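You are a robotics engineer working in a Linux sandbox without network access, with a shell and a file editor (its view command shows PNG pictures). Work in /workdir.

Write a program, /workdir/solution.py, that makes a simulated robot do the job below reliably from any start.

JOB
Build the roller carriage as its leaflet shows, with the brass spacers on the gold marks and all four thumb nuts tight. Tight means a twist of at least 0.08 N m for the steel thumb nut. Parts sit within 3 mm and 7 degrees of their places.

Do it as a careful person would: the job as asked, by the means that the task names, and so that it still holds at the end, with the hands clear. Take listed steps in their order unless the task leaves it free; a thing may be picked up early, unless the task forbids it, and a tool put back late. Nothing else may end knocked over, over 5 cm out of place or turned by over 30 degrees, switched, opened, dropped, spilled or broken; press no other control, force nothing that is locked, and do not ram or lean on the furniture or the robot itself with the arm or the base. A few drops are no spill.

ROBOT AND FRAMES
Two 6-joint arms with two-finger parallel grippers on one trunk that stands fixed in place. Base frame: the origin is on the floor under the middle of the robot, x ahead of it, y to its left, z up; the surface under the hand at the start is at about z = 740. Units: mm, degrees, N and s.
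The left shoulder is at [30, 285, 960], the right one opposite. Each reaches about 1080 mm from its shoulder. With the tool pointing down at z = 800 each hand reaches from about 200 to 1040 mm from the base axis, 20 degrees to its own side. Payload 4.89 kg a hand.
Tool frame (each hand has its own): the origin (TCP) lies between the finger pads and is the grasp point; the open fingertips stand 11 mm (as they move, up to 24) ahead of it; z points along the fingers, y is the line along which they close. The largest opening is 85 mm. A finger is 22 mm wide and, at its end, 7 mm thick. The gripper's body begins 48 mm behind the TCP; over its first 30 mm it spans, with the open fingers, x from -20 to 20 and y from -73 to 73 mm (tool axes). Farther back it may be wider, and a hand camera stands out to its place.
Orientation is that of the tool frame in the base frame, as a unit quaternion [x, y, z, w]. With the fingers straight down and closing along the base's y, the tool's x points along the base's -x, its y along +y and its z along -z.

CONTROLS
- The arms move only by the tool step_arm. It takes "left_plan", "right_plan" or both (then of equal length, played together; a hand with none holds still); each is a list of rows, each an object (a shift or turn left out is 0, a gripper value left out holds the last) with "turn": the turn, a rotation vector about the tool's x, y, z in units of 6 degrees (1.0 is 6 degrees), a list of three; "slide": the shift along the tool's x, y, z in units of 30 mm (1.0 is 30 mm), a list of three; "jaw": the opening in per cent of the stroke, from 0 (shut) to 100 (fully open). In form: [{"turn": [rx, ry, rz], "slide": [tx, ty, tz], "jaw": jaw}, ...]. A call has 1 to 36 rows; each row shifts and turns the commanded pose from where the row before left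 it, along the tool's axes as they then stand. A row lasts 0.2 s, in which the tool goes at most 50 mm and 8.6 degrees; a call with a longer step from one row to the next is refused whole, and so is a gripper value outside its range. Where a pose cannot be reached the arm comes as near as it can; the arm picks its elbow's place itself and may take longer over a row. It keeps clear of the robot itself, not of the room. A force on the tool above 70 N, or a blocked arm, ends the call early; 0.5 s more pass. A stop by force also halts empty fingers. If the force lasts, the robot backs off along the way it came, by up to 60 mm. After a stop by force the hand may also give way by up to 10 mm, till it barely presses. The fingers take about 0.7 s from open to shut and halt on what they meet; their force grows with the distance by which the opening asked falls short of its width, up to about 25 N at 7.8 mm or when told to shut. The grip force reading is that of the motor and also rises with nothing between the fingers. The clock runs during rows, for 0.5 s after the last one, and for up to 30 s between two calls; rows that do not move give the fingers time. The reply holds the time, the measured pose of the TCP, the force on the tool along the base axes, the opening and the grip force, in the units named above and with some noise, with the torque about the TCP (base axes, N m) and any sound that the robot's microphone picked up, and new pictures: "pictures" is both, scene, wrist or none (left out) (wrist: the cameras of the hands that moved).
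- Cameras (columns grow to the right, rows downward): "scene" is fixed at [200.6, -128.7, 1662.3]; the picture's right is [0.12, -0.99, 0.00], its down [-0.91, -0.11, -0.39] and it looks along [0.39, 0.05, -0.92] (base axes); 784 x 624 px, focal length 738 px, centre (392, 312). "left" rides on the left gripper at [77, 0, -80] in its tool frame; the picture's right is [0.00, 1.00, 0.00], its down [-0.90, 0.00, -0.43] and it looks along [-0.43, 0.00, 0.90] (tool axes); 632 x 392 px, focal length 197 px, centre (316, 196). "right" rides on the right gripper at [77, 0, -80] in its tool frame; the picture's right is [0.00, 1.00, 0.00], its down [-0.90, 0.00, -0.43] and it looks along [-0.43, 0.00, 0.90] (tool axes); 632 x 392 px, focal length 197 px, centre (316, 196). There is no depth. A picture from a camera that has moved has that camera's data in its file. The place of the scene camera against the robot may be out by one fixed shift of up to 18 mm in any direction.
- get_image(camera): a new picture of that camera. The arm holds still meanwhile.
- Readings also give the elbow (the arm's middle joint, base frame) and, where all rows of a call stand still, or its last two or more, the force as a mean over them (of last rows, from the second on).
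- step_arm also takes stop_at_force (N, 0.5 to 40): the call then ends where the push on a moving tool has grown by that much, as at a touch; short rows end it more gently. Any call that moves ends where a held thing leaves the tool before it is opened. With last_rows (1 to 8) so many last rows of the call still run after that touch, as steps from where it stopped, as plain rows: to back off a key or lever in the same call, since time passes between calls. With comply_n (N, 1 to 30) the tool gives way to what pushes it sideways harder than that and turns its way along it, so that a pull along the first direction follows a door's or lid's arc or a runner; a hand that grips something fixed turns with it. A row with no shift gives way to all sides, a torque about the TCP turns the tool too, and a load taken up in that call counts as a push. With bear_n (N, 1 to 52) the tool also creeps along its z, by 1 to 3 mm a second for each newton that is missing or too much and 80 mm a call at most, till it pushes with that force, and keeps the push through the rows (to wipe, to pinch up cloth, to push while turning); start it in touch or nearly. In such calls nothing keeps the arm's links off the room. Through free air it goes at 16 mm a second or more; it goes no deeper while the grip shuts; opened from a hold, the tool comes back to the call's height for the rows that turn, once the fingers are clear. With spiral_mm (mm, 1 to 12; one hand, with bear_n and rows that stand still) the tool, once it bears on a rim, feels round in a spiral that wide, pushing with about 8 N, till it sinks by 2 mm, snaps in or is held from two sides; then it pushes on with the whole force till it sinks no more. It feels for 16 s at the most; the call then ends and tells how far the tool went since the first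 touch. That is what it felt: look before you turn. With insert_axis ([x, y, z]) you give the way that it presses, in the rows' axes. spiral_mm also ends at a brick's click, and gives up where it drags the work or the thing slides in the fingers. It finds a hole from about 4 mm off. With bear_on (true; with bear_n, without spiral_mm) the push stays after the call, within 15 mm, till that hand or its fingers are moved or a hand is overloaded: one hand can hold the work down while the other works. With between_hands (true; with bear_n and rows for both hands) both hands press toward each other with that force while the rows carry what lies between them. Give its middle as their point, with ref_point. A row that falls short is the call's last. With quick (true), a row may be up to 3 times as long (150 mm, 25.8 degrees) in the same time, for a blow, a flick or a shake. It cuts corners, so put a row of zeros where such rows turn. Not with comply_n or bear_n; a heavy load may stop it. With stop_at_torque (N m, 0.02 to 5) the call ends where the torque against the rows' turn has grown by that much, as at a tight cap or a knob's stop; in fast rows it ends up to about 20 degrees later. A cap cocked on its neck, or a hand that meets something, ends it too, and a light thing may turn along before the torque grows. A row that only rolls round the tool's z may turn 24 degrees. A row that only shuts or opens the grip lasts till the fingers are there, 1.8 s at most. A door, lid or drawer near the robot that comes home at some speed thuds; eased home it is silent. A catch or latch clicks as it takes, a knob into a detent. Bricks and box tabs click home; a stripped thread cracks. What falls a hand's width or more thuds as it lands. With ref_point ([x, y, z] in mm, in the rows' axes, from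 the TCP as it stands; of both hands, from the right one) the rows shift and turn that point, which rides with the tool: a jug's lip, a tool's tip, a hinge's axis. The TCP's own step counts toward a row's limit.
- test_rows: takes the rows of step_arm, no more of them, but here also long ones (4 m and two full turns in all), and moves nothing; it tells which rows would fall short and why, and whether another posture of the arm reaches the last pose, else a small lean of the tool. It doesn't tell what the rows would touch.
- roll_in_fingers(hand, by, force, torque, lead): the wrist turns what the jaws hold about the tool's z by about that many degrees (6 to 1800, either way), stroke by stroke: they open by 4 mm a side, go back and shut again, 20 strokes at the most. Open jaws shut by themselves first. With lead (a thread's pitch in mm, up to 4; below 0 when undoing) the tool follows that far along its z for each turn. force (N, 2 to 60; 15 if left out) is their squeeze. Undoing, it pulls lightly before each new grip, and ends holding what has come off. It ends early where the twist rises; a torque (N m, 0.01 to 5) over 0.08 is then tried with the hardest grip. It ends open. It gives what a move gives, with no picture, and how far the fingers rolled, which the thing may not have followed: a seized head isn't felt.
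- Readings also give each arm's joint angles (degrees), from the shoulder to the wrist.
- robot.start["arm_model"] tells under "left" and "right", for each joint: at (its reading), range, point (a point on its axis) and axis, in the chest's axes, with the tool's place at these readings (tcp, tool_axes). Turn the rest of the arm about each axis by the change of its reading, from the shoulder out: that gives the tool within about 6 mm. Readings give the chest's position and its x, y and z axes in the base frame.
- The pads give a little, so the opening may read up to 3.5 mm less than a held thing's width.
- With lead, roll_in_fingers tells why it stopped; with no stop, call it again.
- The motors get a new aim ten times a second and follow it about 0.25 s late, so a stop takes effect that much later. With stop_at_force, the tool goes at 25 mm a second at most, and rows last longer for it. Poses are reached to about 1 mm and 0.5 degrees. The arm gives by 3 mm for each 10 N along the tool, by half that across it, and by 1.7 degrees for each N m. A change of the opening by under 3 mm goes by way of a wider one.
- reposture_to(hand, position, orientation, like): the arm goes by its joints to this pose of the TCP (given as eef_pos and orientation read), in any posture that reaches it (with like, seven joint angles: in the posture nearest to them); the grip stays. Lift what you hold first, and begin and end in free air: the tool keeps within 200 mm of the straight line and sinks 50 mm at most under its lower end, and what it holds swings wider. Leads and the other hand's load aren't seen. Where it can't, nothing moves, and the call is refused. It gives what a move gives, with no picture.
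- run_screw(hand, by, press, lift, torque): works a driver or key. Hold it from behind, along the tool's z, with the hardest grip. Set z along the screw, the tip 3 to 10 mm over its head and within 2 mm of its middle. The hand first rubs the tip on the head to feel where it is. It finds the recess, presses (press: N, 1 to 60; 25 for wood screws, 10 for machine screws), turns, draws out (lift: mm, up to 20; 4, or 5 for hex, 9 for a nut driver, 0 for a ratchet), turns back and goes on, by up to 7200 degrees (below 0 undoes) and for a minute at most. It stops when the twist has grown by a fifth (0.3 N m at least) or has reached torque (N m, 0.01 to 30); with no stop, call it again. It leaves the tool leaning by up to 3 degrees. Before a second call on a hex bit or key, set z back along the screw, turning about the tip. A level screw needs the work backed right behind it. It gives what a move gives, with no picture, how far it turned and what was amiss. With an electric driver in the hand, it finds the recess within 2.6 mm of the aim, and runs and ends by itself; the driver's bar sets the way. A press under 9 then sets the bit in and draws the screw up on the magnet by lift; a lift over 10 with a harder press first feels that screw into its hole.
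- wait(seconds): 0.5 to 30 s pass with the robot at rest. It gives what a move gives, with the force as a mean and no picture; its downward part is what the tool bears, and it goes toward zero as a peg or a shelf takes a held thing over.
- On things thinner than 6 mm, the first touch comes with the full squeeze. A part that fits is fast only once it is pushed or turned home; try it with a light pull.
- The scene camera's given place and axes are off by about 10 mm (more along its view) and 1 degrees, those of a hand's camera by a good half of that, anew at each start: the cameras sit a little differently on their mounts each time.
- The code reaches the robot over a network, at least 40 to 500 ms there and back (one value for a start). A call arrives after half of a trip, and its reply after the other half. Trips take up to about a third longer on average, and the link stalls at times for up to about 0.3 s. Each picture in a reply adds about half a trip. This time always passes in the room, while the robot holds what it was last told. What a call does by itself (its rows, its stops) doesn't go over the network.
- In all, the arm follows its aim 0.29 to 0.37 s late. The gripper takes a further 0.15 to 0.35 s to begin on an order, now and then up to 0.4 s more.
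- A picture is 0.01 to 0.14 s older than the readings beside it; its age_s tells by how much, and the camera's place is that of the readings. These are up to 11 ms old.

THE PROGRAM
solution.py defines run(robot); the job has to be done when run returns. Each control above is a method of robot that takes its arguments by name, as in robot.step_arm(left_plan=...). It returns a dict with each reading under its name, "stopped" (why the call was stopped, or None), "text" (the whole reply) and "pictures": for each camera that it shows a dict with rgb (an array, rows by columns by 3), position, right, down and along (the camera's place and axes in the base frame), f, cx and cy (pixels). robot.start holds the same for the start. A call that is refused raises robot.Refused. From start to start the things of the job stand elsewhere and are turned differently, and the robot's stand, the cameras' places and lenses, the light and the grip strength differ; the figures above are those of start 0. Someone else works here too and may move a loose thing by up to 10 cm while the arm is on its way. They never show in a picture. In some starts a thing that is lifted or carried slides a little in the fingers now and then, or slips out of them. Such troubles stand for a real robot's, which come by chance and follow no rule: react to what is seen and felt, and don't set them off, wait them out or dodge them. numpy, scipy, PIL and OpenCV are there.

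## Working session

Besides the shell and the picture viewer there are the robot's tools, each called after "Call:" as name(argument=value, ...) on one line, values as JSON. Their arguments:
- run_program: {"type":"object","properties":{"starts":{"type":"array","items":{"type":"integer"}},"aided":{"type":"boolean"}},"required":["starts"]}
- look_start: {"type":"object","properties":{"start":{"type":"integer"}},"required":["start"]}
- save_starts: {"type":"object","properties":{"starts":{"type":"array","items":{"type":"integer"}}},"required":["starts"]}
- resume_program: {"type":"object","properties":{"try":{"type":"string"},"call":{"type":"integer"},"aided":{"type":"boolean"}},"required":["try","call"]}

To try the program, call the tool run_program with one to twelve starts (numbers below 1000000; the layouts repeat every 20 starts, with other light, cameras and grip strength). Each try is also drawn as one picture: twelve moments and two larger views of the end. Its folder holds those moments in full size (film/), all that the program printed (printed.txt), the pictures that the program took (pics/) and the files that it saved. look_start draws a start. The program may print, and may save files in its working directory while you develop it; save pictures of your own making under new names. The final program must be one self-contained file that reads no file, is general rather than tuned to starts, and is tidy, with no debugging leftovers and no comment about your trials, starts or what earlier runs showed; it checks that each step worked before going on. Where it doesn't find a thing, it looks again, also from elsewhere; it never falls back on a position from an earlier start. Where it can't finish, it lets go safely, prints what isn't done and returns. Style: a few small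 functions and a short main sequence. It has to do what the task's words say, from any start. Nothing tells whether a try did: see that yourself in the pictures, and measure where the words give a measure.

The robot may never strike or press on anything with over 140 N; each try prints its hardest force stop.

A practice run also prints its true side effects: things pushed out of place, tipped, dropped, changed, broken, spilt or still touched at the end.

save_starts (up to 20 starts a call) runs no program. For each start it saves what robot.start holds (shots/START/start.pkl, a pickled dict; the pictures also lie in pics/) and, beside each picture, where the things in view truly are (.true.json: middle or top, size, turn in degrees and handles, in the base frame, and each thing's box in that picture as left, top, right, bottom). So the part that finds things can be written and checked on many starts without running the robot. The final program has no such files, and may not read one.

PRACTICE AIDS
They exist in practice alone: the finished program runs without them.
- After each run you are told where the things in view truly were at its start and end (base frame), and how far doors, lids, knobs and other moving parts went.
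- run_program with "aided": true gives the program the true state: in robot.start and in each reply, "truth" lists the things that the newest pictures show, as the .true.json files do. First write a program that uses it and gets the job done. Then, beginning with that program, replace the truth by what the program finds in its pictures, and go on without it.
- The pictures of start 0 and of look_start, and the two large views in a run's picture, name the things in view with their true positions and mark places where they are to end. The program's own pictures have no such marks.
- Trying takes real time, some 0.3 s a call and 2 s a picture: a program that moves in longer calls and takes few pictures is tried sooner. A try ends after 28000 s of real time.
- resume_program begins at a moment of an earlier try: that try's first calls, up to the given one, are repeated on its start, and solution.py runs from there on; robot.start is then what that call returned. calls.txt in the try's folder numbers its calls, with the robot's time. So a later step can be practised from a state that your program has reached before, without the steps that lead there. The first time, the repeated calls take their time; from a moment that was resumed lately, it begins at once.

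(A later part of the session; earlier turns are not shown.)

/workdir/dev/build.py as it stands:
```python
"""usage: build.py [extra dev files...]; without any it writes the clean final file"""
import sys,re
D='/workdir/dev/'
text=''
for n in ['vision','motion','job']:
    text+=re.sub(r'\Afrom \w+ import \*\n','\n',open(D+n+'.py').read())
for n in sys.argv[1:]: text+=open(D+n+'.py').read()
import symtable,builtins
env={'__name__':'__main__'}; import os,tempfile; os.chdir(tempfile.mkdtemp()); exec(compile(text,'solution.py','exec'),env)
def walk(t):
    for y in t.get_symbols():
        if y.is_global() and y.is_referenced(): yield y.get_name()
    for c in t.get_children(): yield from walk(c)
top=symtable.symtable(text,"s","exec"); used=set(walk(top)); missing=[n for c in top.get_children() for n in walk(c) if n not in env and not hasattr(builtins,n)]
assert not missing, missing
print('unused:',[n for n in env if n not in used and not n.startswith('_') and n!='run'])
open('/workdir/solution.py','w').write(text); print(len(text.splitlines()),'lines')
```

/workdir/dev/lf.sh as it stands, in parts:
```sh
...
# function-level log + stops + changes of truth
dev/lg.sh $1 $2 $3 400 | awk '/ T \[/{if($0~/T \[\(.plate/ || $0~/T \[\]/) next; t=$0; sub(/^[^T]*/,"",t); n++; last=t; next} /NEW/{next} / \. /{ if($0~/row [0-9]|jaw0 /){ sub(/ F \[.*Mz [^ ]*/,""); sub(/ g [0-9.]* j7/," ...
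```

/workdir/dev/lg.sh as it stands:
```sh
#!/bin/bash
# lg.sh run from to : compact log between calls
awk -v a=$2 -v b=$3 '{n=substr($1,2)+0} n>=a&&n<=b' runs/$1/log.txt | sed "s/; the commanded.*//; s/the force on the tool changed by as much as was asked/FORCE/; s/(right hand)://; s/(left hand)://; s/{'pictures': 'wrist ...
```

```bash
cd /workdir && dev/lg.sh 041_start231 51 125 175 | grep "bar'\|strays\|! mount\|jaw0\|FORCE\|drag" | sed 's/ rt[0-9]*//; s/ Mz [-0-9.]*//; s/ g [0-9.]* j7 [-0-9.]*//' | cut -c1-150
```

```text
[51 658s] T [('bar', [802, -169, 757], 108, 90)]
[53 661s] ! mount Trouble('the part has slipped out of the fingers')
[56 665s] < strays [] 
[59 669s] < strays [<bridge bar*~ [ 806.13 -169.24] yaw 103.3 sup 0.00 gr [ 11.1 109.98] on 0>] 
[62 679s] < strays [<bridge bar*~ [ 801.63 -168.94] yaw 102.9 sup 0.00 gr [ 10.4 110.53] on 0>] 
[68 695s] . r jaw0 at [ 800.9 -169.41 742.6 12.86 -0.23 -0.03] F [-0.4, -0.2, 0.5] w 8.9 
[69 698s] T [('bar', [803, -168, 757], 101, 90)]
[70 700s] T [('bar', [801, -168, 829], 100, 90)]
[71 702s] T [('bar', [714, -34, 831], 94, 91)]
[72 708s] . r 27r {force': 5.0} at [713.15 -32.97 748.1 44.56 0.3 -0.13] F [-0.1, -0.1, 0.5] w 8.9 row 27 FORCE
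[72 708s] T [('bar', [714, -33, 757], 88, 90)]
[73 709s] T [('bar', [714, -33, 757], 91, 90)]
[76 713s] T [('bar', [713, -32, 751], 133, 90)]
[76 713s] ! mount Trouble('staged')
[79 717s] NEW {'name': 'orange bridge bar', 'centre': [713, -32, 751], 'size': [22, 104, 9], 'yaw': 133, 'tilt': 90, 'foot_top_z': [740, 762]}
[79 717s] T [('rolle', [716, 20, 768], -57, 0), ('bar', [713, -32, 751], 133, 90)]
[79 717s] < strays [<bridge bar*~ [714.34 -34.09] yaw 134.4 sup 0.00 gr [ 13.76 107.3 ] on 0>] 
[82 723s] < strays [<bridge bar*~ [712.71 -31.91] yaw 134.9 sup 0.00 gr [ 11.09 110.54] on 0>] 
[87 736s] . r 24r {force': 5.0} at [698.64 -45.97 771.3 44.67 -0.06 -0.15] F [2.2, 0.7, 0.6] w 37.9 row 17 FORCE
[89 739s] . r jaw0 at [697.66 -45.82 772.3 44.82 -0.11 -0.04] F [0.1, -0.7, 0.3] w 0.3 
[89 739s] > drag_free [ right <bridge bar*~ [712.71 -31.91] yaw 134.9 sup 0.00 gr [ 11.09 110.54] on 0>]
[90 740s] . r jaw0 at [697.66 -45.82 772.3 44.82 -0.11 -0.04] F [-0.2, 0.4, 0.2] w 0.3 
[91 742s] . r 16r {force': 5.0} at [697.86 -46.82 761.8 44.82 -0.11 -0.04] F [0.5, 0.3, 1.5] w 0.3 row 9 FORCE
[93 746s] ! drag_free Trouble('the bridge bar had to be drawn clear')
[93 746s] ! mount Trouble('the bridge bar had to be drawn clear')
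[97 751s] NEW {'name': 'orange bridge bar', 'centre': [717, -57, 751], 'size': [22, 104, 9], 'yaw': 143, 'tilt': 90, 'foot_top_z': [740, 762]}
[97 751s] T [('bar', [717, -57, 751], 143, 90)]
[97 751s] < strays [<bridge bar~ [719.04 -52.51] yaw 135.3 sup 0.00 gr [ 16.33 110.12] on 0>] 
[100 761s] < strays [<bridge bar*~ [716.78 -57.18] yaw 134.9 sup 0.00 gr [ 11.41 110.33] on 0>] 
[106 778s] . r jaw0 at [717.08 -57.77 741.6 44.67 0.02 0.26] F [0, -0.6, 0.3] w 8.6 
[107 781s] T [('bar', [719, -55, 758], -47, 90)]
[108 783s] T [('bar', [718, -55, 822], -51, 90)]
[109 788s] T [('bar', [739, -141, 820], 126, 90)]
[110 789s] T [('bar', [738, -142, 785], 127, 90)]
[111 793s] T [('bar', [740, -141, 751], 127, 90)]
[118 805s] < strays [] 
[122 815s] T [('bar', [752, -146, 744], 157, 0)]
[125 820s] T [('bar', [752, -146, 744], 157, 0)]
```

```bash
cd /workdir && python3 dev/build.py && cp solution.py dev/final_v4.py && awk 'length>120' solution.py | wc -l; diff dev/final_v3.py solution.py; grep -n -i "truth\|pickle\|open(\|trial\|debug" solution.py
```

```text
unused: ['ROUND', 'Step']
1178 lines
0
23a24
> STUD_RADIUS = 4.0
477d477
< EMPTY = 9.0  # fingers closer than this hold no part
511c511,512
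<         self.taken_at = None  # the pose in which it took the part that it holds
---
>         self.taken = None  # the kind of part that it took last
>         self.taken_at = None  # the pose in which it did, for as long as it holds the part
546c547
<         if self.taken_at is not None and self.opening < EMPTY:
---
>         if self.taken_at is not None and not self.holds(self.taken, anyhow=True):
609c610
<             return EMPTY < self.opening < np.hypot(kind.width, kind.height) + 3
---
>             return min(kind.height - 3, 2 * STUD_RADIUS + 1) < self.opening < np.hypot(kind.width, kind.height) + 3
617c618
<         self.taken_at = pose(self.aim, self.at[2], *self.aim[3:])
---
>         self.taken, self.taken_at = kind, pose(self.aim, self.at[2], *self.aim[3:])
761c762
<                 + [Solid(circle(4, stud), plate.xy, plate.yaw, STUD_TOP) for stud in STUDS]
---
>                 + [Solid(circle(STUD_RADIUS, stud), plate.xy, plate.yaw, STUD_TOP) for stud in STUDS]
```

Call:
run_program(starts=[240,241,242,243,244,245,246,247,248,249])

```text
start 240: the program ran to its end; ended at 946 s after 506 calls; force stops 0; side effects: none; picture: runs/042_start240/film.png
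truly, at the start (base frame, mm): black carriage plate middle [487.0, 5.0, 770.0], turned 64.0 degrees; round spacer middle [577.0, -165.0, 746.0], turned -1.0 degrees; white guide roller middle [401.0, -81.0, 746.0], turned 119.0 degrees; round spacer middle [429.0, -122.0, 746.0], turned -29.0 degrees; white guide roller middle [493.0, 203.0, 746.0], turned 46.0 degrees; brass spacer middle [660.0, -130.0, 746.0], turned -65.0 degrees; white guide roller middle [448.0, -169.0, 746.0], turned -48.0 degrees; brass spacer middle [682.0, -76.0, 746.0], turned -21.0 degrees; white guide roller middle [731.0, -139.0, 746.0], turned 89.0 degrees; orange bridge bar middle [542.0, -99.0, 744.0], turned 141.0 degrees; orange bridge bar middle [633.0, -266.0, 744.0], turned -22.0 degrees; steel thumb nut middle [759.0, -48.0, 747.0], turned -65.0 degrees; steel thumb nut middle [609.0, 37.0, 747.0], turned -168.0 degrees; steel thumb nut middle [565.0, 74.0, 747.0], turned -83.0 degrees; steel thumb nut middle [512.0, -206.0, 747.0], turned -30.0 degrees; roller carriage leaflet middle [780.0, 191.0, 873.0], turned -41.0 degrees
truly, at the end (base frame, mm): black carriage plate middle [486.0, 5.0, 770.0], turned 65.0 degrees; round spacer middle [435.0, -9.0, 756.0], turned 124.0 degrees; white guide roller middle [436.0, -9.0, 768.0], turned -126.0 degrees; round spacer middle [508.0, -43.0, 756.0], turned -95.0 degrees; white guide roller middle [464.0, 52.0, 768.0], turned 51.0 degrees; brass spacer middle [537.0, 18.0, 756.0], turned 4.0 degrees; white guide roller middle [507.0, -43.0, 768.0], turned -103.0 degrees; brass spacer middle [464.0, 52.0, 756.0], turned 64.0 degrees; white guide roller middle [536.0, 18.0, 768.0], turned 133.0 degrees; orange bridge bar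 middle [501.0, 35.0, 778.0], turned 65.0 degrees; orange bridge bar middle [471.0, -26.0, 778.0], turned -115.0 degrees; steel thumb nut middle [464.0, 52.0, 790.0], turned -30.0 degrees; steel thumb nut middle [435.0, -9.0, 790.0], turned -54.0 degrees; steel thumb nut middle [536.0, 18.0, 790.0], turned -59.0 degrees; steel thumb nut middle [508.0, -43.0, 790.0], turned -84.0 degrees
truly, parts that move: flat spares box inner wall turns from 90 (shut) to 0 (open) degrees: 0 at the start, 0 to 0 on the way, 0 at the end; door lever turns from 0 (shut) to 40 (open) degrees: -0 at the start, -0 to -0 on the way, -0 at the end; flat spares box left front ear turns from 90 (shut) to 0 (open) degrees: -0 at the start, -0 to -0 on the way, -0 at the end

start 241: the program ran to its end; ended at 1153 s after 562 calls; force stops 0; side effects: none; picture: runs/042_start241/film.png
truly, at the start (base frame, mm): black carriage plate middle [610.0, 7.0, 770.0], turned -60.0 degrees; round spacer middle [520.0, -185.0, 746.0], turned -1.0 degrees; white guide roller middle [410.0, -164.0, 746.0], turned 90.0 degrees; round spacer middle [451.0, 83.0, 746.0], turned -25.0 degrees; white guide roller middle [310.0, -46.0, 746.0], turned 16.0 degrees; brass spacer middle [502.0, 57.0, 746.0], turned 93.0 degrees; white guide roller middle [579.0, -277.0, 746.0], turned -74.0 degrees; brass spacer middle [677.0, -105.0, 746.0], turned 164.0 degrees; white guide roller middle [518.0, -80.0, 746.0], turned -117.0 degrees; orange bridge bar middle [363.0, 35.0, 744.0], turned -133.0 degrees; orange bridge bar middle [728.0, -113.0, 744.0], turned 138.0 degrees; steel thumb nut middle [281.0, -1.0, 747.0], turned -110.0 degrees; steel thumb nut middle [532.0, 127.0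, 747.0], turned 119.0 degrees; steel thumb nut middle [550.0, -144.0, 747.0], turned 121.0 degrees; steel thumb nut middle [788.0, -158.0, 747.0], turned 61.0 degrees; roller carriage leaflet middle [787.0, 177.0, 873.0], turned -29.0 degrees
truly, at the end (base frame, mm): black carriage plate middle [607.0, 6.0, 770.0], turned -61.0 degrees; round spacer middle [556.0, 17.0, 756.0], turned 86.0 degrees; white guide roller middle [556.0, 16.0, 768.0], turned -137.0 degrees; round spacer middle [626.0, 55.0, 756.0], turned -48.0 degrees; white guide roller middle [658.0, -5.0, 768.0], turned 18.0 degrees; brass spacer middle [588.0, -43.0, 756.0], turned -61.0 degrees; white guide roller middle [626.0, 55.0, 768.0], turned -66.0 degrees; brass spacer middle [658.0, -5.0, 756.0], turned 179.0 degrees; white guide roller middle [588.0, -43.0, 768.0], turned 141.0 degrees; orange bridge bar middle [591.0, 36.0, 778.0], turned 118.0 degrees; orange bridge bar middle [623.0, -23.0, 778.0], turned 118.0 degrees; steel thumb nut middle [626.0, 55.0, 790.0], turned -139.0 degrees; steel thumb nut middle [658.0, -5.0, 790.0], turned 99.0 degrees; steel thumb nut middle [556.0, 17.0, 790.0], turned -147.0 degrees; steel thumb nut middle [588.0, -43.0, 790.0], turned -29.0 degrees
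truly, parts that move: flat spares box inner wall turns from 90 (shut) to 0 (open) degrees: 0 at the start, 0 to 0 on the way, 0 at the end; door lever turns from 0 (shut) to 40 (open) degrees: -0 at the start, -0 to -0 on the way, -0 at the end; flat spares box left front ear turns from 90 (shut) to 0 (open) degrees: -0 at the start, -0 to -0 on the way, -0 at the end
Trying again: the part has slipped out of the fingers.
Trying again: the guide roller isn't as it was seen before.

start 242: the program ran to its end; ended at 1139 s after 554 calls; force stops 0; side effects: none; picture: runs/042_start242/film.png
truly, at the start (base frame, mm): black carriage plate middle [630.0, 73.0, 770.0], turned -142.0 degrees; round spacer middle [517.0, -57.0, 746.0], turned 43.0 degrees; white guide roller middle [721.0, 129.0, 746.0], turned 125.0 degrees; round spacer middle [494.0, 89.0, 746.0], turned -109.0 degrees; white guide roller middle [659.0, -120.0, 746.0], turned -84.0 degrees; brass spacer middle [711.0, -35.0, 746.0], turned 125.0 degrees; white guide roller middle [537.0, -106.0, 746.0], turned 54.0 degrees; brass spacer middle [752.0, -156.0, 746.0], turned 46.0 degrees; white guide roller middle [823.0, -76.0, 746.0], turned -39.0 degrees; orange bridge bar middle [558.0, 145.0, 744.0], turned 132.0 degrees; orange bridge bar middle [774.0, 34.0, 744.0], turned -180.0 degrees; steel thumb nut middle [494.0, 169.0, 747.0], turned -114.0 degrees; steel thumb nut middle [740.0, 205.0, 747.0], turned -17.0 degrees; steel thumb nut middle [538.0, -25.0, 747.0], turned -5.0 degrees; steel thumb nut middle [685.0, 167.0, 747.0], turned 66.0 degrees; roller carriage leaflet middle [902.0, 270.0, 873.0], turned -39.0 degrees
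truly, at the end (base frame, mm): black carriage plate middle [628.0, 73.0, 770.0], turned -143.0 degrees; white guide roller middle [625.0, 21.0, 768.0], turned 32.0 degrees; white guide roller middle [631.0, 125.0, 768.0], turned -76.0 degrees; white guide roller middle [577.0, 85.0, 768.0], turned 151.0 degrees; brass spacer middle [625.0, 21.0, 756.0], turned -23.0 degrees; white guide roller middle [679.0, 62.0, 768.0], turned 8.0 degrees; orange bridge bar middle [601.0, 52.0, 778.0], turned -143.0 degrees; orange bridge bar middle [655.0, 94.0, 778.0], turned -143.0 degrees; steel thumb nut middle [625.0, 21.0, 790.0], turned 144.0 degrees; steel thumb nut middle [577.0, 85.0, 790.0], turned -138.0 degrees; steel thumb nut middle [631.0, 126.0, 790.0], turned -8.0 degrees; steel thumb nut middle [679.0, 62.0, 790.0], turned 44.0 degrees
truly, parts that move: flat spares box right front ear turns from 90 (shut) to 0 (open) degrees: -0 at the start, -0 to -0 on the way, -0 at the end; flat spares box inner wall turns from 90 (shut) to 0 (open) degrees: 0 at the start, 0 to 0 on the way, 0 at the end

start 243: the program ran to its end; ended at 1157 s after 569 calls; force stops 0; side effects: none; picture: runs/042_start243/film.png
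truly, at the start (base frame, mm): black carriage plate middle [564.0, 65.0, 770.0], turned -53.0 degrees; round spacer middle [488.0, 304.0, 746.0], turned -146.0 degrees; white guide roller middle [310.0, 39.0, 746.0], turned 135.0 degrees; round spacer middle [490.0, -51.0, 746.0], turned 38.0 degrees; white guide roller middle [451.0, 130.0, 746.0], turned 142.0 degrees; brass spacer middle [642.0, 154.0, 746.0], turned -4.0 degrees; white guide roller middle [618.0, -106.0, 746.0], turned 110.0 degrees; brass spacer middle [635.0, -15.0, 746.0], turned -120.0 degrees; white guide roller middle [703.0, 85.0, 746.0], turned -101.0 degrees; orange bridge bar middle [426.0, -1.0, 744.0], turned -56.0 degrees; orange bridge bar middle [498.0, -141.0, 744.0], turned -60.0 degrees; steel thumb nut middle [348.0, 66.0, 747.0], turned -20.0 degrees; steel thumb nut middle [521.0, 231.0, 747.0], turned -110.0 degrees; steel thumb nut middle [674.0, -45.0, 747.0], turned -7.0 degrees; steel thumb nut middle [542.0, -198.0, 747.0], turned 168.0 degrees; roller carriage leaflet middle [763.0, 261.0, 873.0], turned -44.0 degrees
truly, at the end (base frame, mm): black carriage plate middle [562.0, 66.0, 770.0], turned -53.0 degrees; round spacer middle [574.0, 117.0, 756.0], turned -169.0 degrees; white guide roller middle [614.0, 63.0, 768.0], turned 127.0 degrees; round spacer middle [510.0, 69.0, 756.0], turned 126.0 degrees; white guide roller middle [574.0, 118.0, 768.0], turned 130.0 degrees; brass spacer middle [550.0, 15.0, 756.0], turned -55.0 degrees; white guide roller middle [510.0, 69.0, 768.0], turned -153.0 degrees; brass spacer middle [614.0, 63.0, 756.0], turned -113.0 degrees; white guide roller middle [551.0, 15.0, 768.0], turned 167.0 degrees; orange bridge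 bar middle [583.0, 39.0, 778.0], turned -53.0 degrees; orange bridge bar middle [542.0, 94.0, 778.0], turned -53.0 degrees; steel thumb nut middle [510.0, 69.0, 790.0], turned 49.0 degrees; steel thumb nut middle [551.0, 15.0, 790.0], turned 147.0 degrees; steel thumb nut middle [615.0, 63.0, 790.0], turned -3.0 degrees; steel thumb nut middle [574.0, 117.0, 790.0], turned -163.0 degrees
truly, parts that move: flat spares box right front ear turns from 90 (shut) to 0 (open) degrees: -0 at the start, -0 to -0 on the way, -0 at the end; flat spares box inner wall turns from 90 (shut) to 0 (open) degrees: 0 at the start, 0 to 0 on the way, 0 at the end
Trying again: the guide roller isn't as it was seen before.
Trying again: the part has slipped out of the fingers.

start 244: the program ran to its end; ended at 1167 s after 599 calls; force stops 0; side effects: none; picture: runs/042_start244/film.png
truly, at the start (base frame, mm): black carriage plate middle [690.0, -38.0, 770.0], turned 146.0 degrees; round spacer middle [487.0, 61.0, 746.0], turned 60.0 degrees; white guide roller middle [535.0, -127.0, 746.0], turned -14.0 degrees; round spacer middle [720.0, -184.0, 746.0], turned -67.0 degrees; white guide roller middle [393.0, 39.0, 746.0], turned -92.0 degrees; brass spacer middle [666.0, -259.0, 746.0], turned -151.0 degrees; white guide roller middle [616.0, -213.0, 746.0], turned -140.0 degrees; brass spacer middle [428.0, -67.0, 746.0], turned 44.0 degrees; white guide roller middle [596.0, 66.0, 746.0], turned 68.0 degrees; orange bridge bar middle [478.0, 137.0, 744.0], turned 161.0 degrees; orange bridge bar middle [893.0, -117.0, 744.0], turned 134.0 degrees; steel thumb nut middle [468.0, -6.0, 747.0], turned 9.0 degrees; steel thumb nut middle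 [583.0, 240.0, 747.0], turned 110.0 degrees; steel thumb nut middle [625.0, 122.0, 747.0], turned -102.0 degrees; steel thumb nut middle [513.0, 21.0, 747.0], turned 13.0 degrees; roller carriage leaflet middle [833.0, 224.0, 873.0], turned -39.0 degrees
truly, at the end (base frame, mm): black carriage plate middle [688.0, -38.0, 770.0], turned 146.0 degrees; round spacer middle [695.0, -90.0, 756.0], turned -14.0 degrees; white guide roller middle [638.0, -53.0, 768.0], turned 102.0 degrees; round spacer middle [739.0, -24.0, 756.0], turned -35.0 degrees; white guide roller middle [694.0, -90.0, 768.0], turned -175.0 degrees; brass spacer middle [682.0, 14.0, 756.0], turned -34.0 degrees; white guide roller middle [739.0, -24.0, 768.0], turned -104.0 degrees; brass spacer middle [638.0, -53.0, 756.0], turned 26.0 degrees; white guide roller middle [682.0, 14.0, 768.0], turned 86.0 degrees; orange bridge bar middle [660.0, -19.0, 778.0], turned 147.0 degrees; orange bridge bar middle [717.0, -57.0, 778.0], turned 146.0 degrees; steel thumb nut middle [695.0, -90.0, 790.0], turned -75.0 degrees; steel thumb nut middle [682.0, 14.0, 790.0], turned 101.0 degrees; steel thumb nut middle [638.0, -53.0, 790.0], turned 7.0 degrees; steel thumb nut middle [739.0, -24.0, 790.0], turned 19.0 degrees
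truly, parts that move: flat spares box inner wall turns from 90 (shut) to 0 (open) degrees: 0 at the start, 0 to 0 on the way, 0 at the end; flat spares box left front ear turns from 90 (shut) to 0 (open) degrees: -0 at the start, -0 to -0 on the way, -0 at the end
Trying again: the round spacer isn't as it was seen before.
Trying again: the part has slipped out of the fingers.
Trying again: the brass spacer isn't as it was seen before.
Putting a fallen brass spacer right.

start 245: the program ran to its end; ended at 1045 s after 541 calls; force stops 0; side effects: none; picture: runs/042_start245/film.png
truly, at the start (base frame, mm): black carriage plate middle [755.0, -6.0, 770.0], turned 80.0 degrees; round spacer middle [478.0, 10.0, 746.0], turned 33.0 degrees; white guide roller middle [584.0, 86.0, 746.0], turned 78.0 degrees; round spacer middle [389.0, -16.0, 746.0], turned 25.0 degrees; white guide roller middle [487.0, 108.0, 746.0], turned -130.0 degrees; brass spacer middle [622.0, -242.0, 746.0], turned 84.0 degrees; white guide roller middle [556.0, -54.0, 746.0], turned -142.0 degrees; brass spacer middle [541.0, 30.0, 746.0], turned 108.0 degrees; white guide roller middle [676.0, -107.0, 746.0], turned 162.0 degrees; orange bridge bar middle [555.0, -141.0, 744.0], turned 27.0 degrees; orange bridge bar middle [723.0, -211.0, 744.0], turned -72.0 degrees; steel thumb nut middle [631.0, 207.0, 747.0], turned 93.0 degrees; steel thumb nut middle [615.0, 292.0, 747.0], turned 17.0 degrees; steel thumb nut middle [707.0, 122.0, 747.0], turned -74.0 degrees; steel thumb nut middle [911.0, -143.0, 747.0], turned -109.0 degrees; flat spares box inner wall middle [826.0, -261.0, 741.0], turned to 0.0 degrees (shut 90.0, open 0.0)
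truly, at the end (base frame, mm): black carriage plate middle [754.0, -5.0, 770.0], turned 80.0 degrees; white guide roller middle [787.0, -45.0, 768.0], turned 29.0 degrees; white guide roller middle [799.0, 22.0, 768.0], turned 170.0 degrees; white guide roller middle [709.0, -31.0, 768.0], turned 88.0 degrees; white guide roller middle [721.0, 36.0, 768.0], turned -147.0 degrees; orange bridge bar middle [760.0, 29.0, 778.0], turned -100.0 degrees; orange bridge bar middle [748.0, -38.0, 778.0], turned -100.0 degrees; steel thumb nut middle [709.0, -31.0, 790.0], turned -56.0 degrees; steel thumb nut middle [721.0, 36.0, 790.0], turned 128.0 degrees; steel thumb nut middle [800.0, 21.0, 790.0], turned -123.0 degrees; steel thumb nut middle [787.0, -45.0, 790.0], turned -138.0 degrees
truly, parts that move: flat spares box inner wall turns from 90 (shut) to 0 (open) degrees: 0 at the start, 0 to 0 on the way, 0 at the end; flat spares box left front ear turns from 90 (shut) to 0 (open) degrees: -0 at the start, -0 to -0 on the way, -0 at the end

start 246: the program ran to its end; ended at 1191 s after 534 calls; force stops 0; side effects: none; picture: runs/042_start246/film.png
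truly, at the start (base frame, mm): black carriage plate middle [632.0, -19.0, 770.0], turned -27.0 degrees; round spacer middle [362.0, 90.0, 746.0], turned 77.0 degrees; white guide roller middle [493.0, 43.0, 746.0], turned 106.0 degrees; round spacer middle [551.0, -94.0, 746.0], turned 20.0 degrees; white guide roller middle [473.0, 136.0, 746.0], turned 48.0 degrees; brass spacer middle [595.0, -228.0, 746.0], turned -98.0 degrees; white guide roller middle [645.0, -269.0, 746.0], turned 166.0 degrees; brass spacer middle [575.0, 91.0, 746.0], turned -40.0 degrees; white guide roller middle [700.0, -182.0, 746.0], turned 138.0 degrees; orange bridge bar middle [317.0, -46.0, 744.0], turned -126.0 degrees; orange bridge bar middle [489.0, -215.0, 744.0], turned -163.0 degrees; steel thumb nut middle [836.0, -117.0, 747.0], turned -118.0 degrees; steel thumb nut middle [387.0, -139.0, 747.0], turned -16.0 degrees; steel thumb nut middle [535.0, -172.0, 747.0], turned -35.0 degrees; steel thumb nut middle [489.0, -120.0, 747.0], turned 160.0 degrees; roller carriage leaflet middle [799.0, 166.0, 873.0], turned -45.0 degrees
truly, at the end (base frame, mm): black carriage plate middle [631.0, -19.0, 770.0], turned -28.0 degrees; round spacer middle [619.0, 32.0, 756.0], turned 79.0 degrees; white guide roller middle [642.0, -70.0, 768.0], turned 28.0 degrees; round spacer middle [582.0, -39.0, 756.0], turned 142.0 degrees; white guide roller middle [679.0, 0.0, 768.0], turned 61.0 degrees; brass spacer middle [642.0, -71.0, 756.0], turned -88.0 degrees; white guide roller middle [619.0, 32.0, 768.0], turned -101.0 degrees; brass spacer middle [679.0, 0.0, 756.0], turned -29.0 degrees; white guide roller middle [582.0, -39.0, 768.0], turned -90.0 degrees; orange bridge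 bar middle [661.0, -36.0, 778.0], turned 152.0 degrees; orange bridge bar middle [600.0, -4.0, 778.0], turned 152.0 degrees; steel thumb nut middle [582.0, -39.0, 790.0], turned 18.0 degrees; steel thumb nut middle [642.0, -71.0, 790.0], turned -43.0 degrees; steel thumb nut middle [619.0, 32.0, 790.0], turned -4.0 degrees; steel thumb nut middle [679.0, 0.0, 790.0], turned -166.0 degrees
truly, parts that move: flat spares box right front ear turns from 90 (shut) to 0 (open) degrees: -0 at the start, -0 to -0 on the way, -0 at the end; flat spares box inner wall turns from 90 (shut) to 0 (open) degrees: 0 at the start, 0 to 0 on the way, 0 at the end; door lever turns from 0 (shut) to 40 (open) degrees: -0 at the start, -0 to -0 on the way, -0 at the end

start 247: the program ran to its end; ended at 1000 s after 547 calls; force stops 0; side effects: none; picture: runs/042_start247/film.png
truly, at the start (base frame, mm): black carriage plate middle [628.0, 17.0, 770.0], turned -35.0 degrees; round spacer middle [582.0, 210.0, 746.0], turned 82.0 degrees; white guide roller middle [519.0, -80.0, 746.0], turned -76.0 degrees; round spacer middle [487.0, -119.0, 746.0], turned -146.0 degrees; white guide roller middle [377.0, -83.0, 746.0], turned -44.0 degrees; brass spacer middle [467.0, -59.0, 746.0], turned 129.0 degrees; white guide roller middle [532.0, -147.0, 746.0], turned -48.0 degrees; brass spacer middle [808.0, -194.0, 746.0], turned 19.0 degrees; white guide roller middle [742.0, -68.0, 746.0], turned -14.0 degrees; orange bridge bar middle [405.0, 18.0, 744.0], turned 98.0 degrees; orange bridge bar middle [700.0, -284.0, 744.0], turned -63.0 degrees; steel thumb nut middle [738.0, -150.0, 747.0], turned -113.0 degrees; steel thumb nut middle [537.0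, 130.0, 747.0], turned -52.0 degrees; steel thumb nut middle [797.0, -20.0, 747.0], turned -124.0 degrees; steel thumb nut middle [677.0, 158.0, 747.0], turned 89.0 degrees; flat spares box right front ear middle [760.0, -399.0, 741.0], turned to -0.0 degrees (shut 90.0, open 0.0)
truly, at the end (base frame, mm): black carriage plate middle [629.0, 16.0, 770.0], turned -35.0 degrees; round spacer middle [578.0, 3.0, 756.0], turned 177.0 degrees; white guide roller middle [624.0, 68.0, 768.0], turned -62.0 degrees; round spacer middle [624.0, 68.0, 756.0], turned -132.0 degrees; white guide roller middle [578.0, 3.0, 768.0], turned 49.0 degrees; brass spacer middle [633.0, -36.0, 756.0], turned 84.0 degrees; white guide roller middle [633.0, -36.0, 768.0], turned -113.0 degrees; brass spacer middle [679.0, 29.0, 756.0], turned 143.0 degrees; white guide roller middle [680.0, 29.0, 768.0], turned 10.0 degrees; orange bridge bar middle [601.0, 36.0, 778.0], turned 145.0 degrees; orange bridge bar middle [657.0, -4.0, 778.0], turned -35.0 degrees; steel thumb nut middle [634.0, -36.0, 790.0], turned -168.0 degrees; steel thumb nut middle [624.0, 68.0, 790.0], turned -46.0 degrees; steel thumb nut middle [680.0, 29.0, 790.0], turned -98.0 degrees; steel thumb nut middle [578.0, 3.0, 790.0], turned -165.0 degrees
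truly, parts that move: flat spares box right front ear turns from 90 (shut) to 0 (open) degrees: -0 at the start, -0 to -0 on the way, -0 at the end; flat spares box inner wall turns from 90 (shut) to 0 (open) degrees: 0 at the start, 0 to 0 on the way, 0 at the end
Trying again: the part has slipped out of the fingers.

start 248: the program ran to its end; ended at 1073 s after 573 calls; force stops 0; side effects: none; picture: runs/042_start248/film.png
truly, at the start (base frame, mm): black carriage plate middle [565.0, 145.0, 770.0], turned 43.0 degrees; round spacer middle [712.0, 123.0, 746.0], turned -40.0 degrees; white guide roller middle [396.0, 222.0, 746.0], turned 167.0 degrees; round spacer middle [700.0, 168.0, 746.0], turned 163.0 degrees; white guide roller middle [617.0, 306.0, 746.0], turned -28.0 degrees; brass spacer middle [526.0, 369.0, 746.0], turned 85.0 degrees; white guide roller middle [827.0, 129.0, 746.0], turned 106.0 degrees; brass spacer middle [582.0, 393.0, 746.0], turned -164.0 degrees; white guide roller middle [651.0, 259.0, 746.0], turned -35.0 degrees; orange bridge bar middle [390.0, 92.0, 744.0], turned 11.0 degrees; orange bridge bar middle [572.0, -3.0, 744.0], turned -54.0 degrees; steel thumb nut middle [702.0, 31.0, 747.0], turned -153.0 degrees; steel thumb nut middle [547.0, 293.0, 747.0], turned -127.0 degrees; steel thumb nut middle [458.0, 248.0, 747.0], turned 63.0 degrees; steel thumb nut middle [611.0, -114.0, 747.0], turned -13.0 degrees; flat spares box inner wall middle [756.0, -119.0, 741.0], turned to 0.0 degrees (shut 90.0, open 0.0)
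truly, at the end (base frame, mm): black carriage plate middle [564.0, 145.0, 770.0], turned 43.0 degrees; white guide roller middle [567.0, 92.0, 768.0], turned 55.0 degrees; white guide roller middle [616.0, 139.0, 768.0], turned -65.0 degrees; white guide roller middle [562.0, 197.0, 768.0], turned 170.0 degrees; white guide roller middle [512.0, 151.0, 768.0], turned -152.0 degrees; orange bridge bar middle [540.0, 121.0, 778.0], turned 43.0 degrees; orange bridge bar middle [589.0, 168.0, 778.0], turned 43.0 degrees; steel thumb nut middle [616.0, 139.0, 790.0], turned -149.0 degrees; steel thumb nut middle [512.0, 151.0, 790.0], turned -54.0 degrees; steel thumb nut middle [567.0, 92.0, 790.0], turned -42.0 degrees; steel thumb nut middle [562.0, 197.0, 790.0], turned 0.0 degrees
truly, parts that move: flat spares box inner wall turns from 90 (shut) to 0 (open) degrees: 0 at the start, 0 to 0 on the way, 0 at the end; flat spares box right front ear turns from 90 (shut) to 0 (open) degrees: -0 at the start, -0 to -0 on the way, -0 at the end
Trying again: the guide roller isn't as it was seen before.

start 249: the program ran to its end; ended at 1141 s after 519 calls; force stops 0; side effects: none; picture: runs/042_start249/film.png
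truly, at the start (base frame, mm): black carriage plate middle [670.0, -39.0, 770.0], turned -8.0 degrees; round spacer middle [554.0, -83.0, 746.0], turned 68.0 degrees; white guide roller middle [430.0, -138.0, 746.0], turned 45.0 degrees; round spacer middle [517.0, -51.0, 746.0], turned 171.0 degrees; white guide roller middle [555.0, 42.0, 746.0], turned 163.0 degrees; brass spacer middle [582.0, -199.0, 746.0], turned -170.0 degrees; white guide roller middle [523.0, -183.0, 746.0], turned -161.0 degrees; brass spacer middle [593.0, -128.0, 746.0], turned 31.0 degrees; white guide roller middle [484.0, 64.0, 746.0], turned -44.0 degrees; orange bridge bar middle [513.0, 168.0, 744.0], turned -90.0 degrees; orange bridge bar middle [671.0, -268.0, 744.0], turned -15.0 degrees; steel thumb nut middle [588.0, 85.0, 747.0], turned 113.0 degrees; steel thumb nut middle [429.0, 118.0, 747.0], turned 6.0 degrees; steel thumb nut middle [834.0, -66.0, 747.0], turned 121.0 degrees; steel thumb nut middle [693.0, -178.0, 747.0], turned 64.0 degrees; roller carriage leaflet middle [819.0, 236.0, 873.0], turned -32.0 degrees
truly, at the end (base frame, mm): black carriage plate middle [670.0, -38.0, 770.0], turned -8.0 degrees; round spacer middle [642.0, 6.0, 756.0], turned 121.0 degrees; white guide roller middle [698.0, -83.0, 768.0], turned -3.0 degrees; round spacer middle [630.0, -73.0, 756.0], turned 33.0 degrees; white guide roller middle [630.0, -73.0, 768.0], turned 21.0 degrees; white guide roller middle [641.0, 6.0, 768.0], turned -99.0 degrees; brass spacer middle [698.0, -82.0, 756.0], turned -8.0 degrees; white guide roller middle [709.0, -3.0, 768.0], turned -102.0 degrees; orange bridge bar middle [636.0, -34.0, 778.0], turned -8.0 degrees; orange bridge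 bar middle [703.0, -43.0, 778.0], turned -8.0 degrees; steel thumb nut middle [709.0, -3.0, 790.0], turned 66.0 degrees; steel thumb nut middle [630.0, -73.0, 790.0], turned -143.0 degrees; steel thumb nut middle [641.0, 6.0, 790.0], turned -174.0 degrees; steel thumb nut middle [698.0, -83.0, 790.0], turned 37.0 degrees
truly, parts that move: flat spares box inner wall turns from 90 (shut) to 0 (open) degrees: 0 at the start, 0 to 0 on the way, 0 at the end
Trying again: the guide roller isn't as it was seen before.
```

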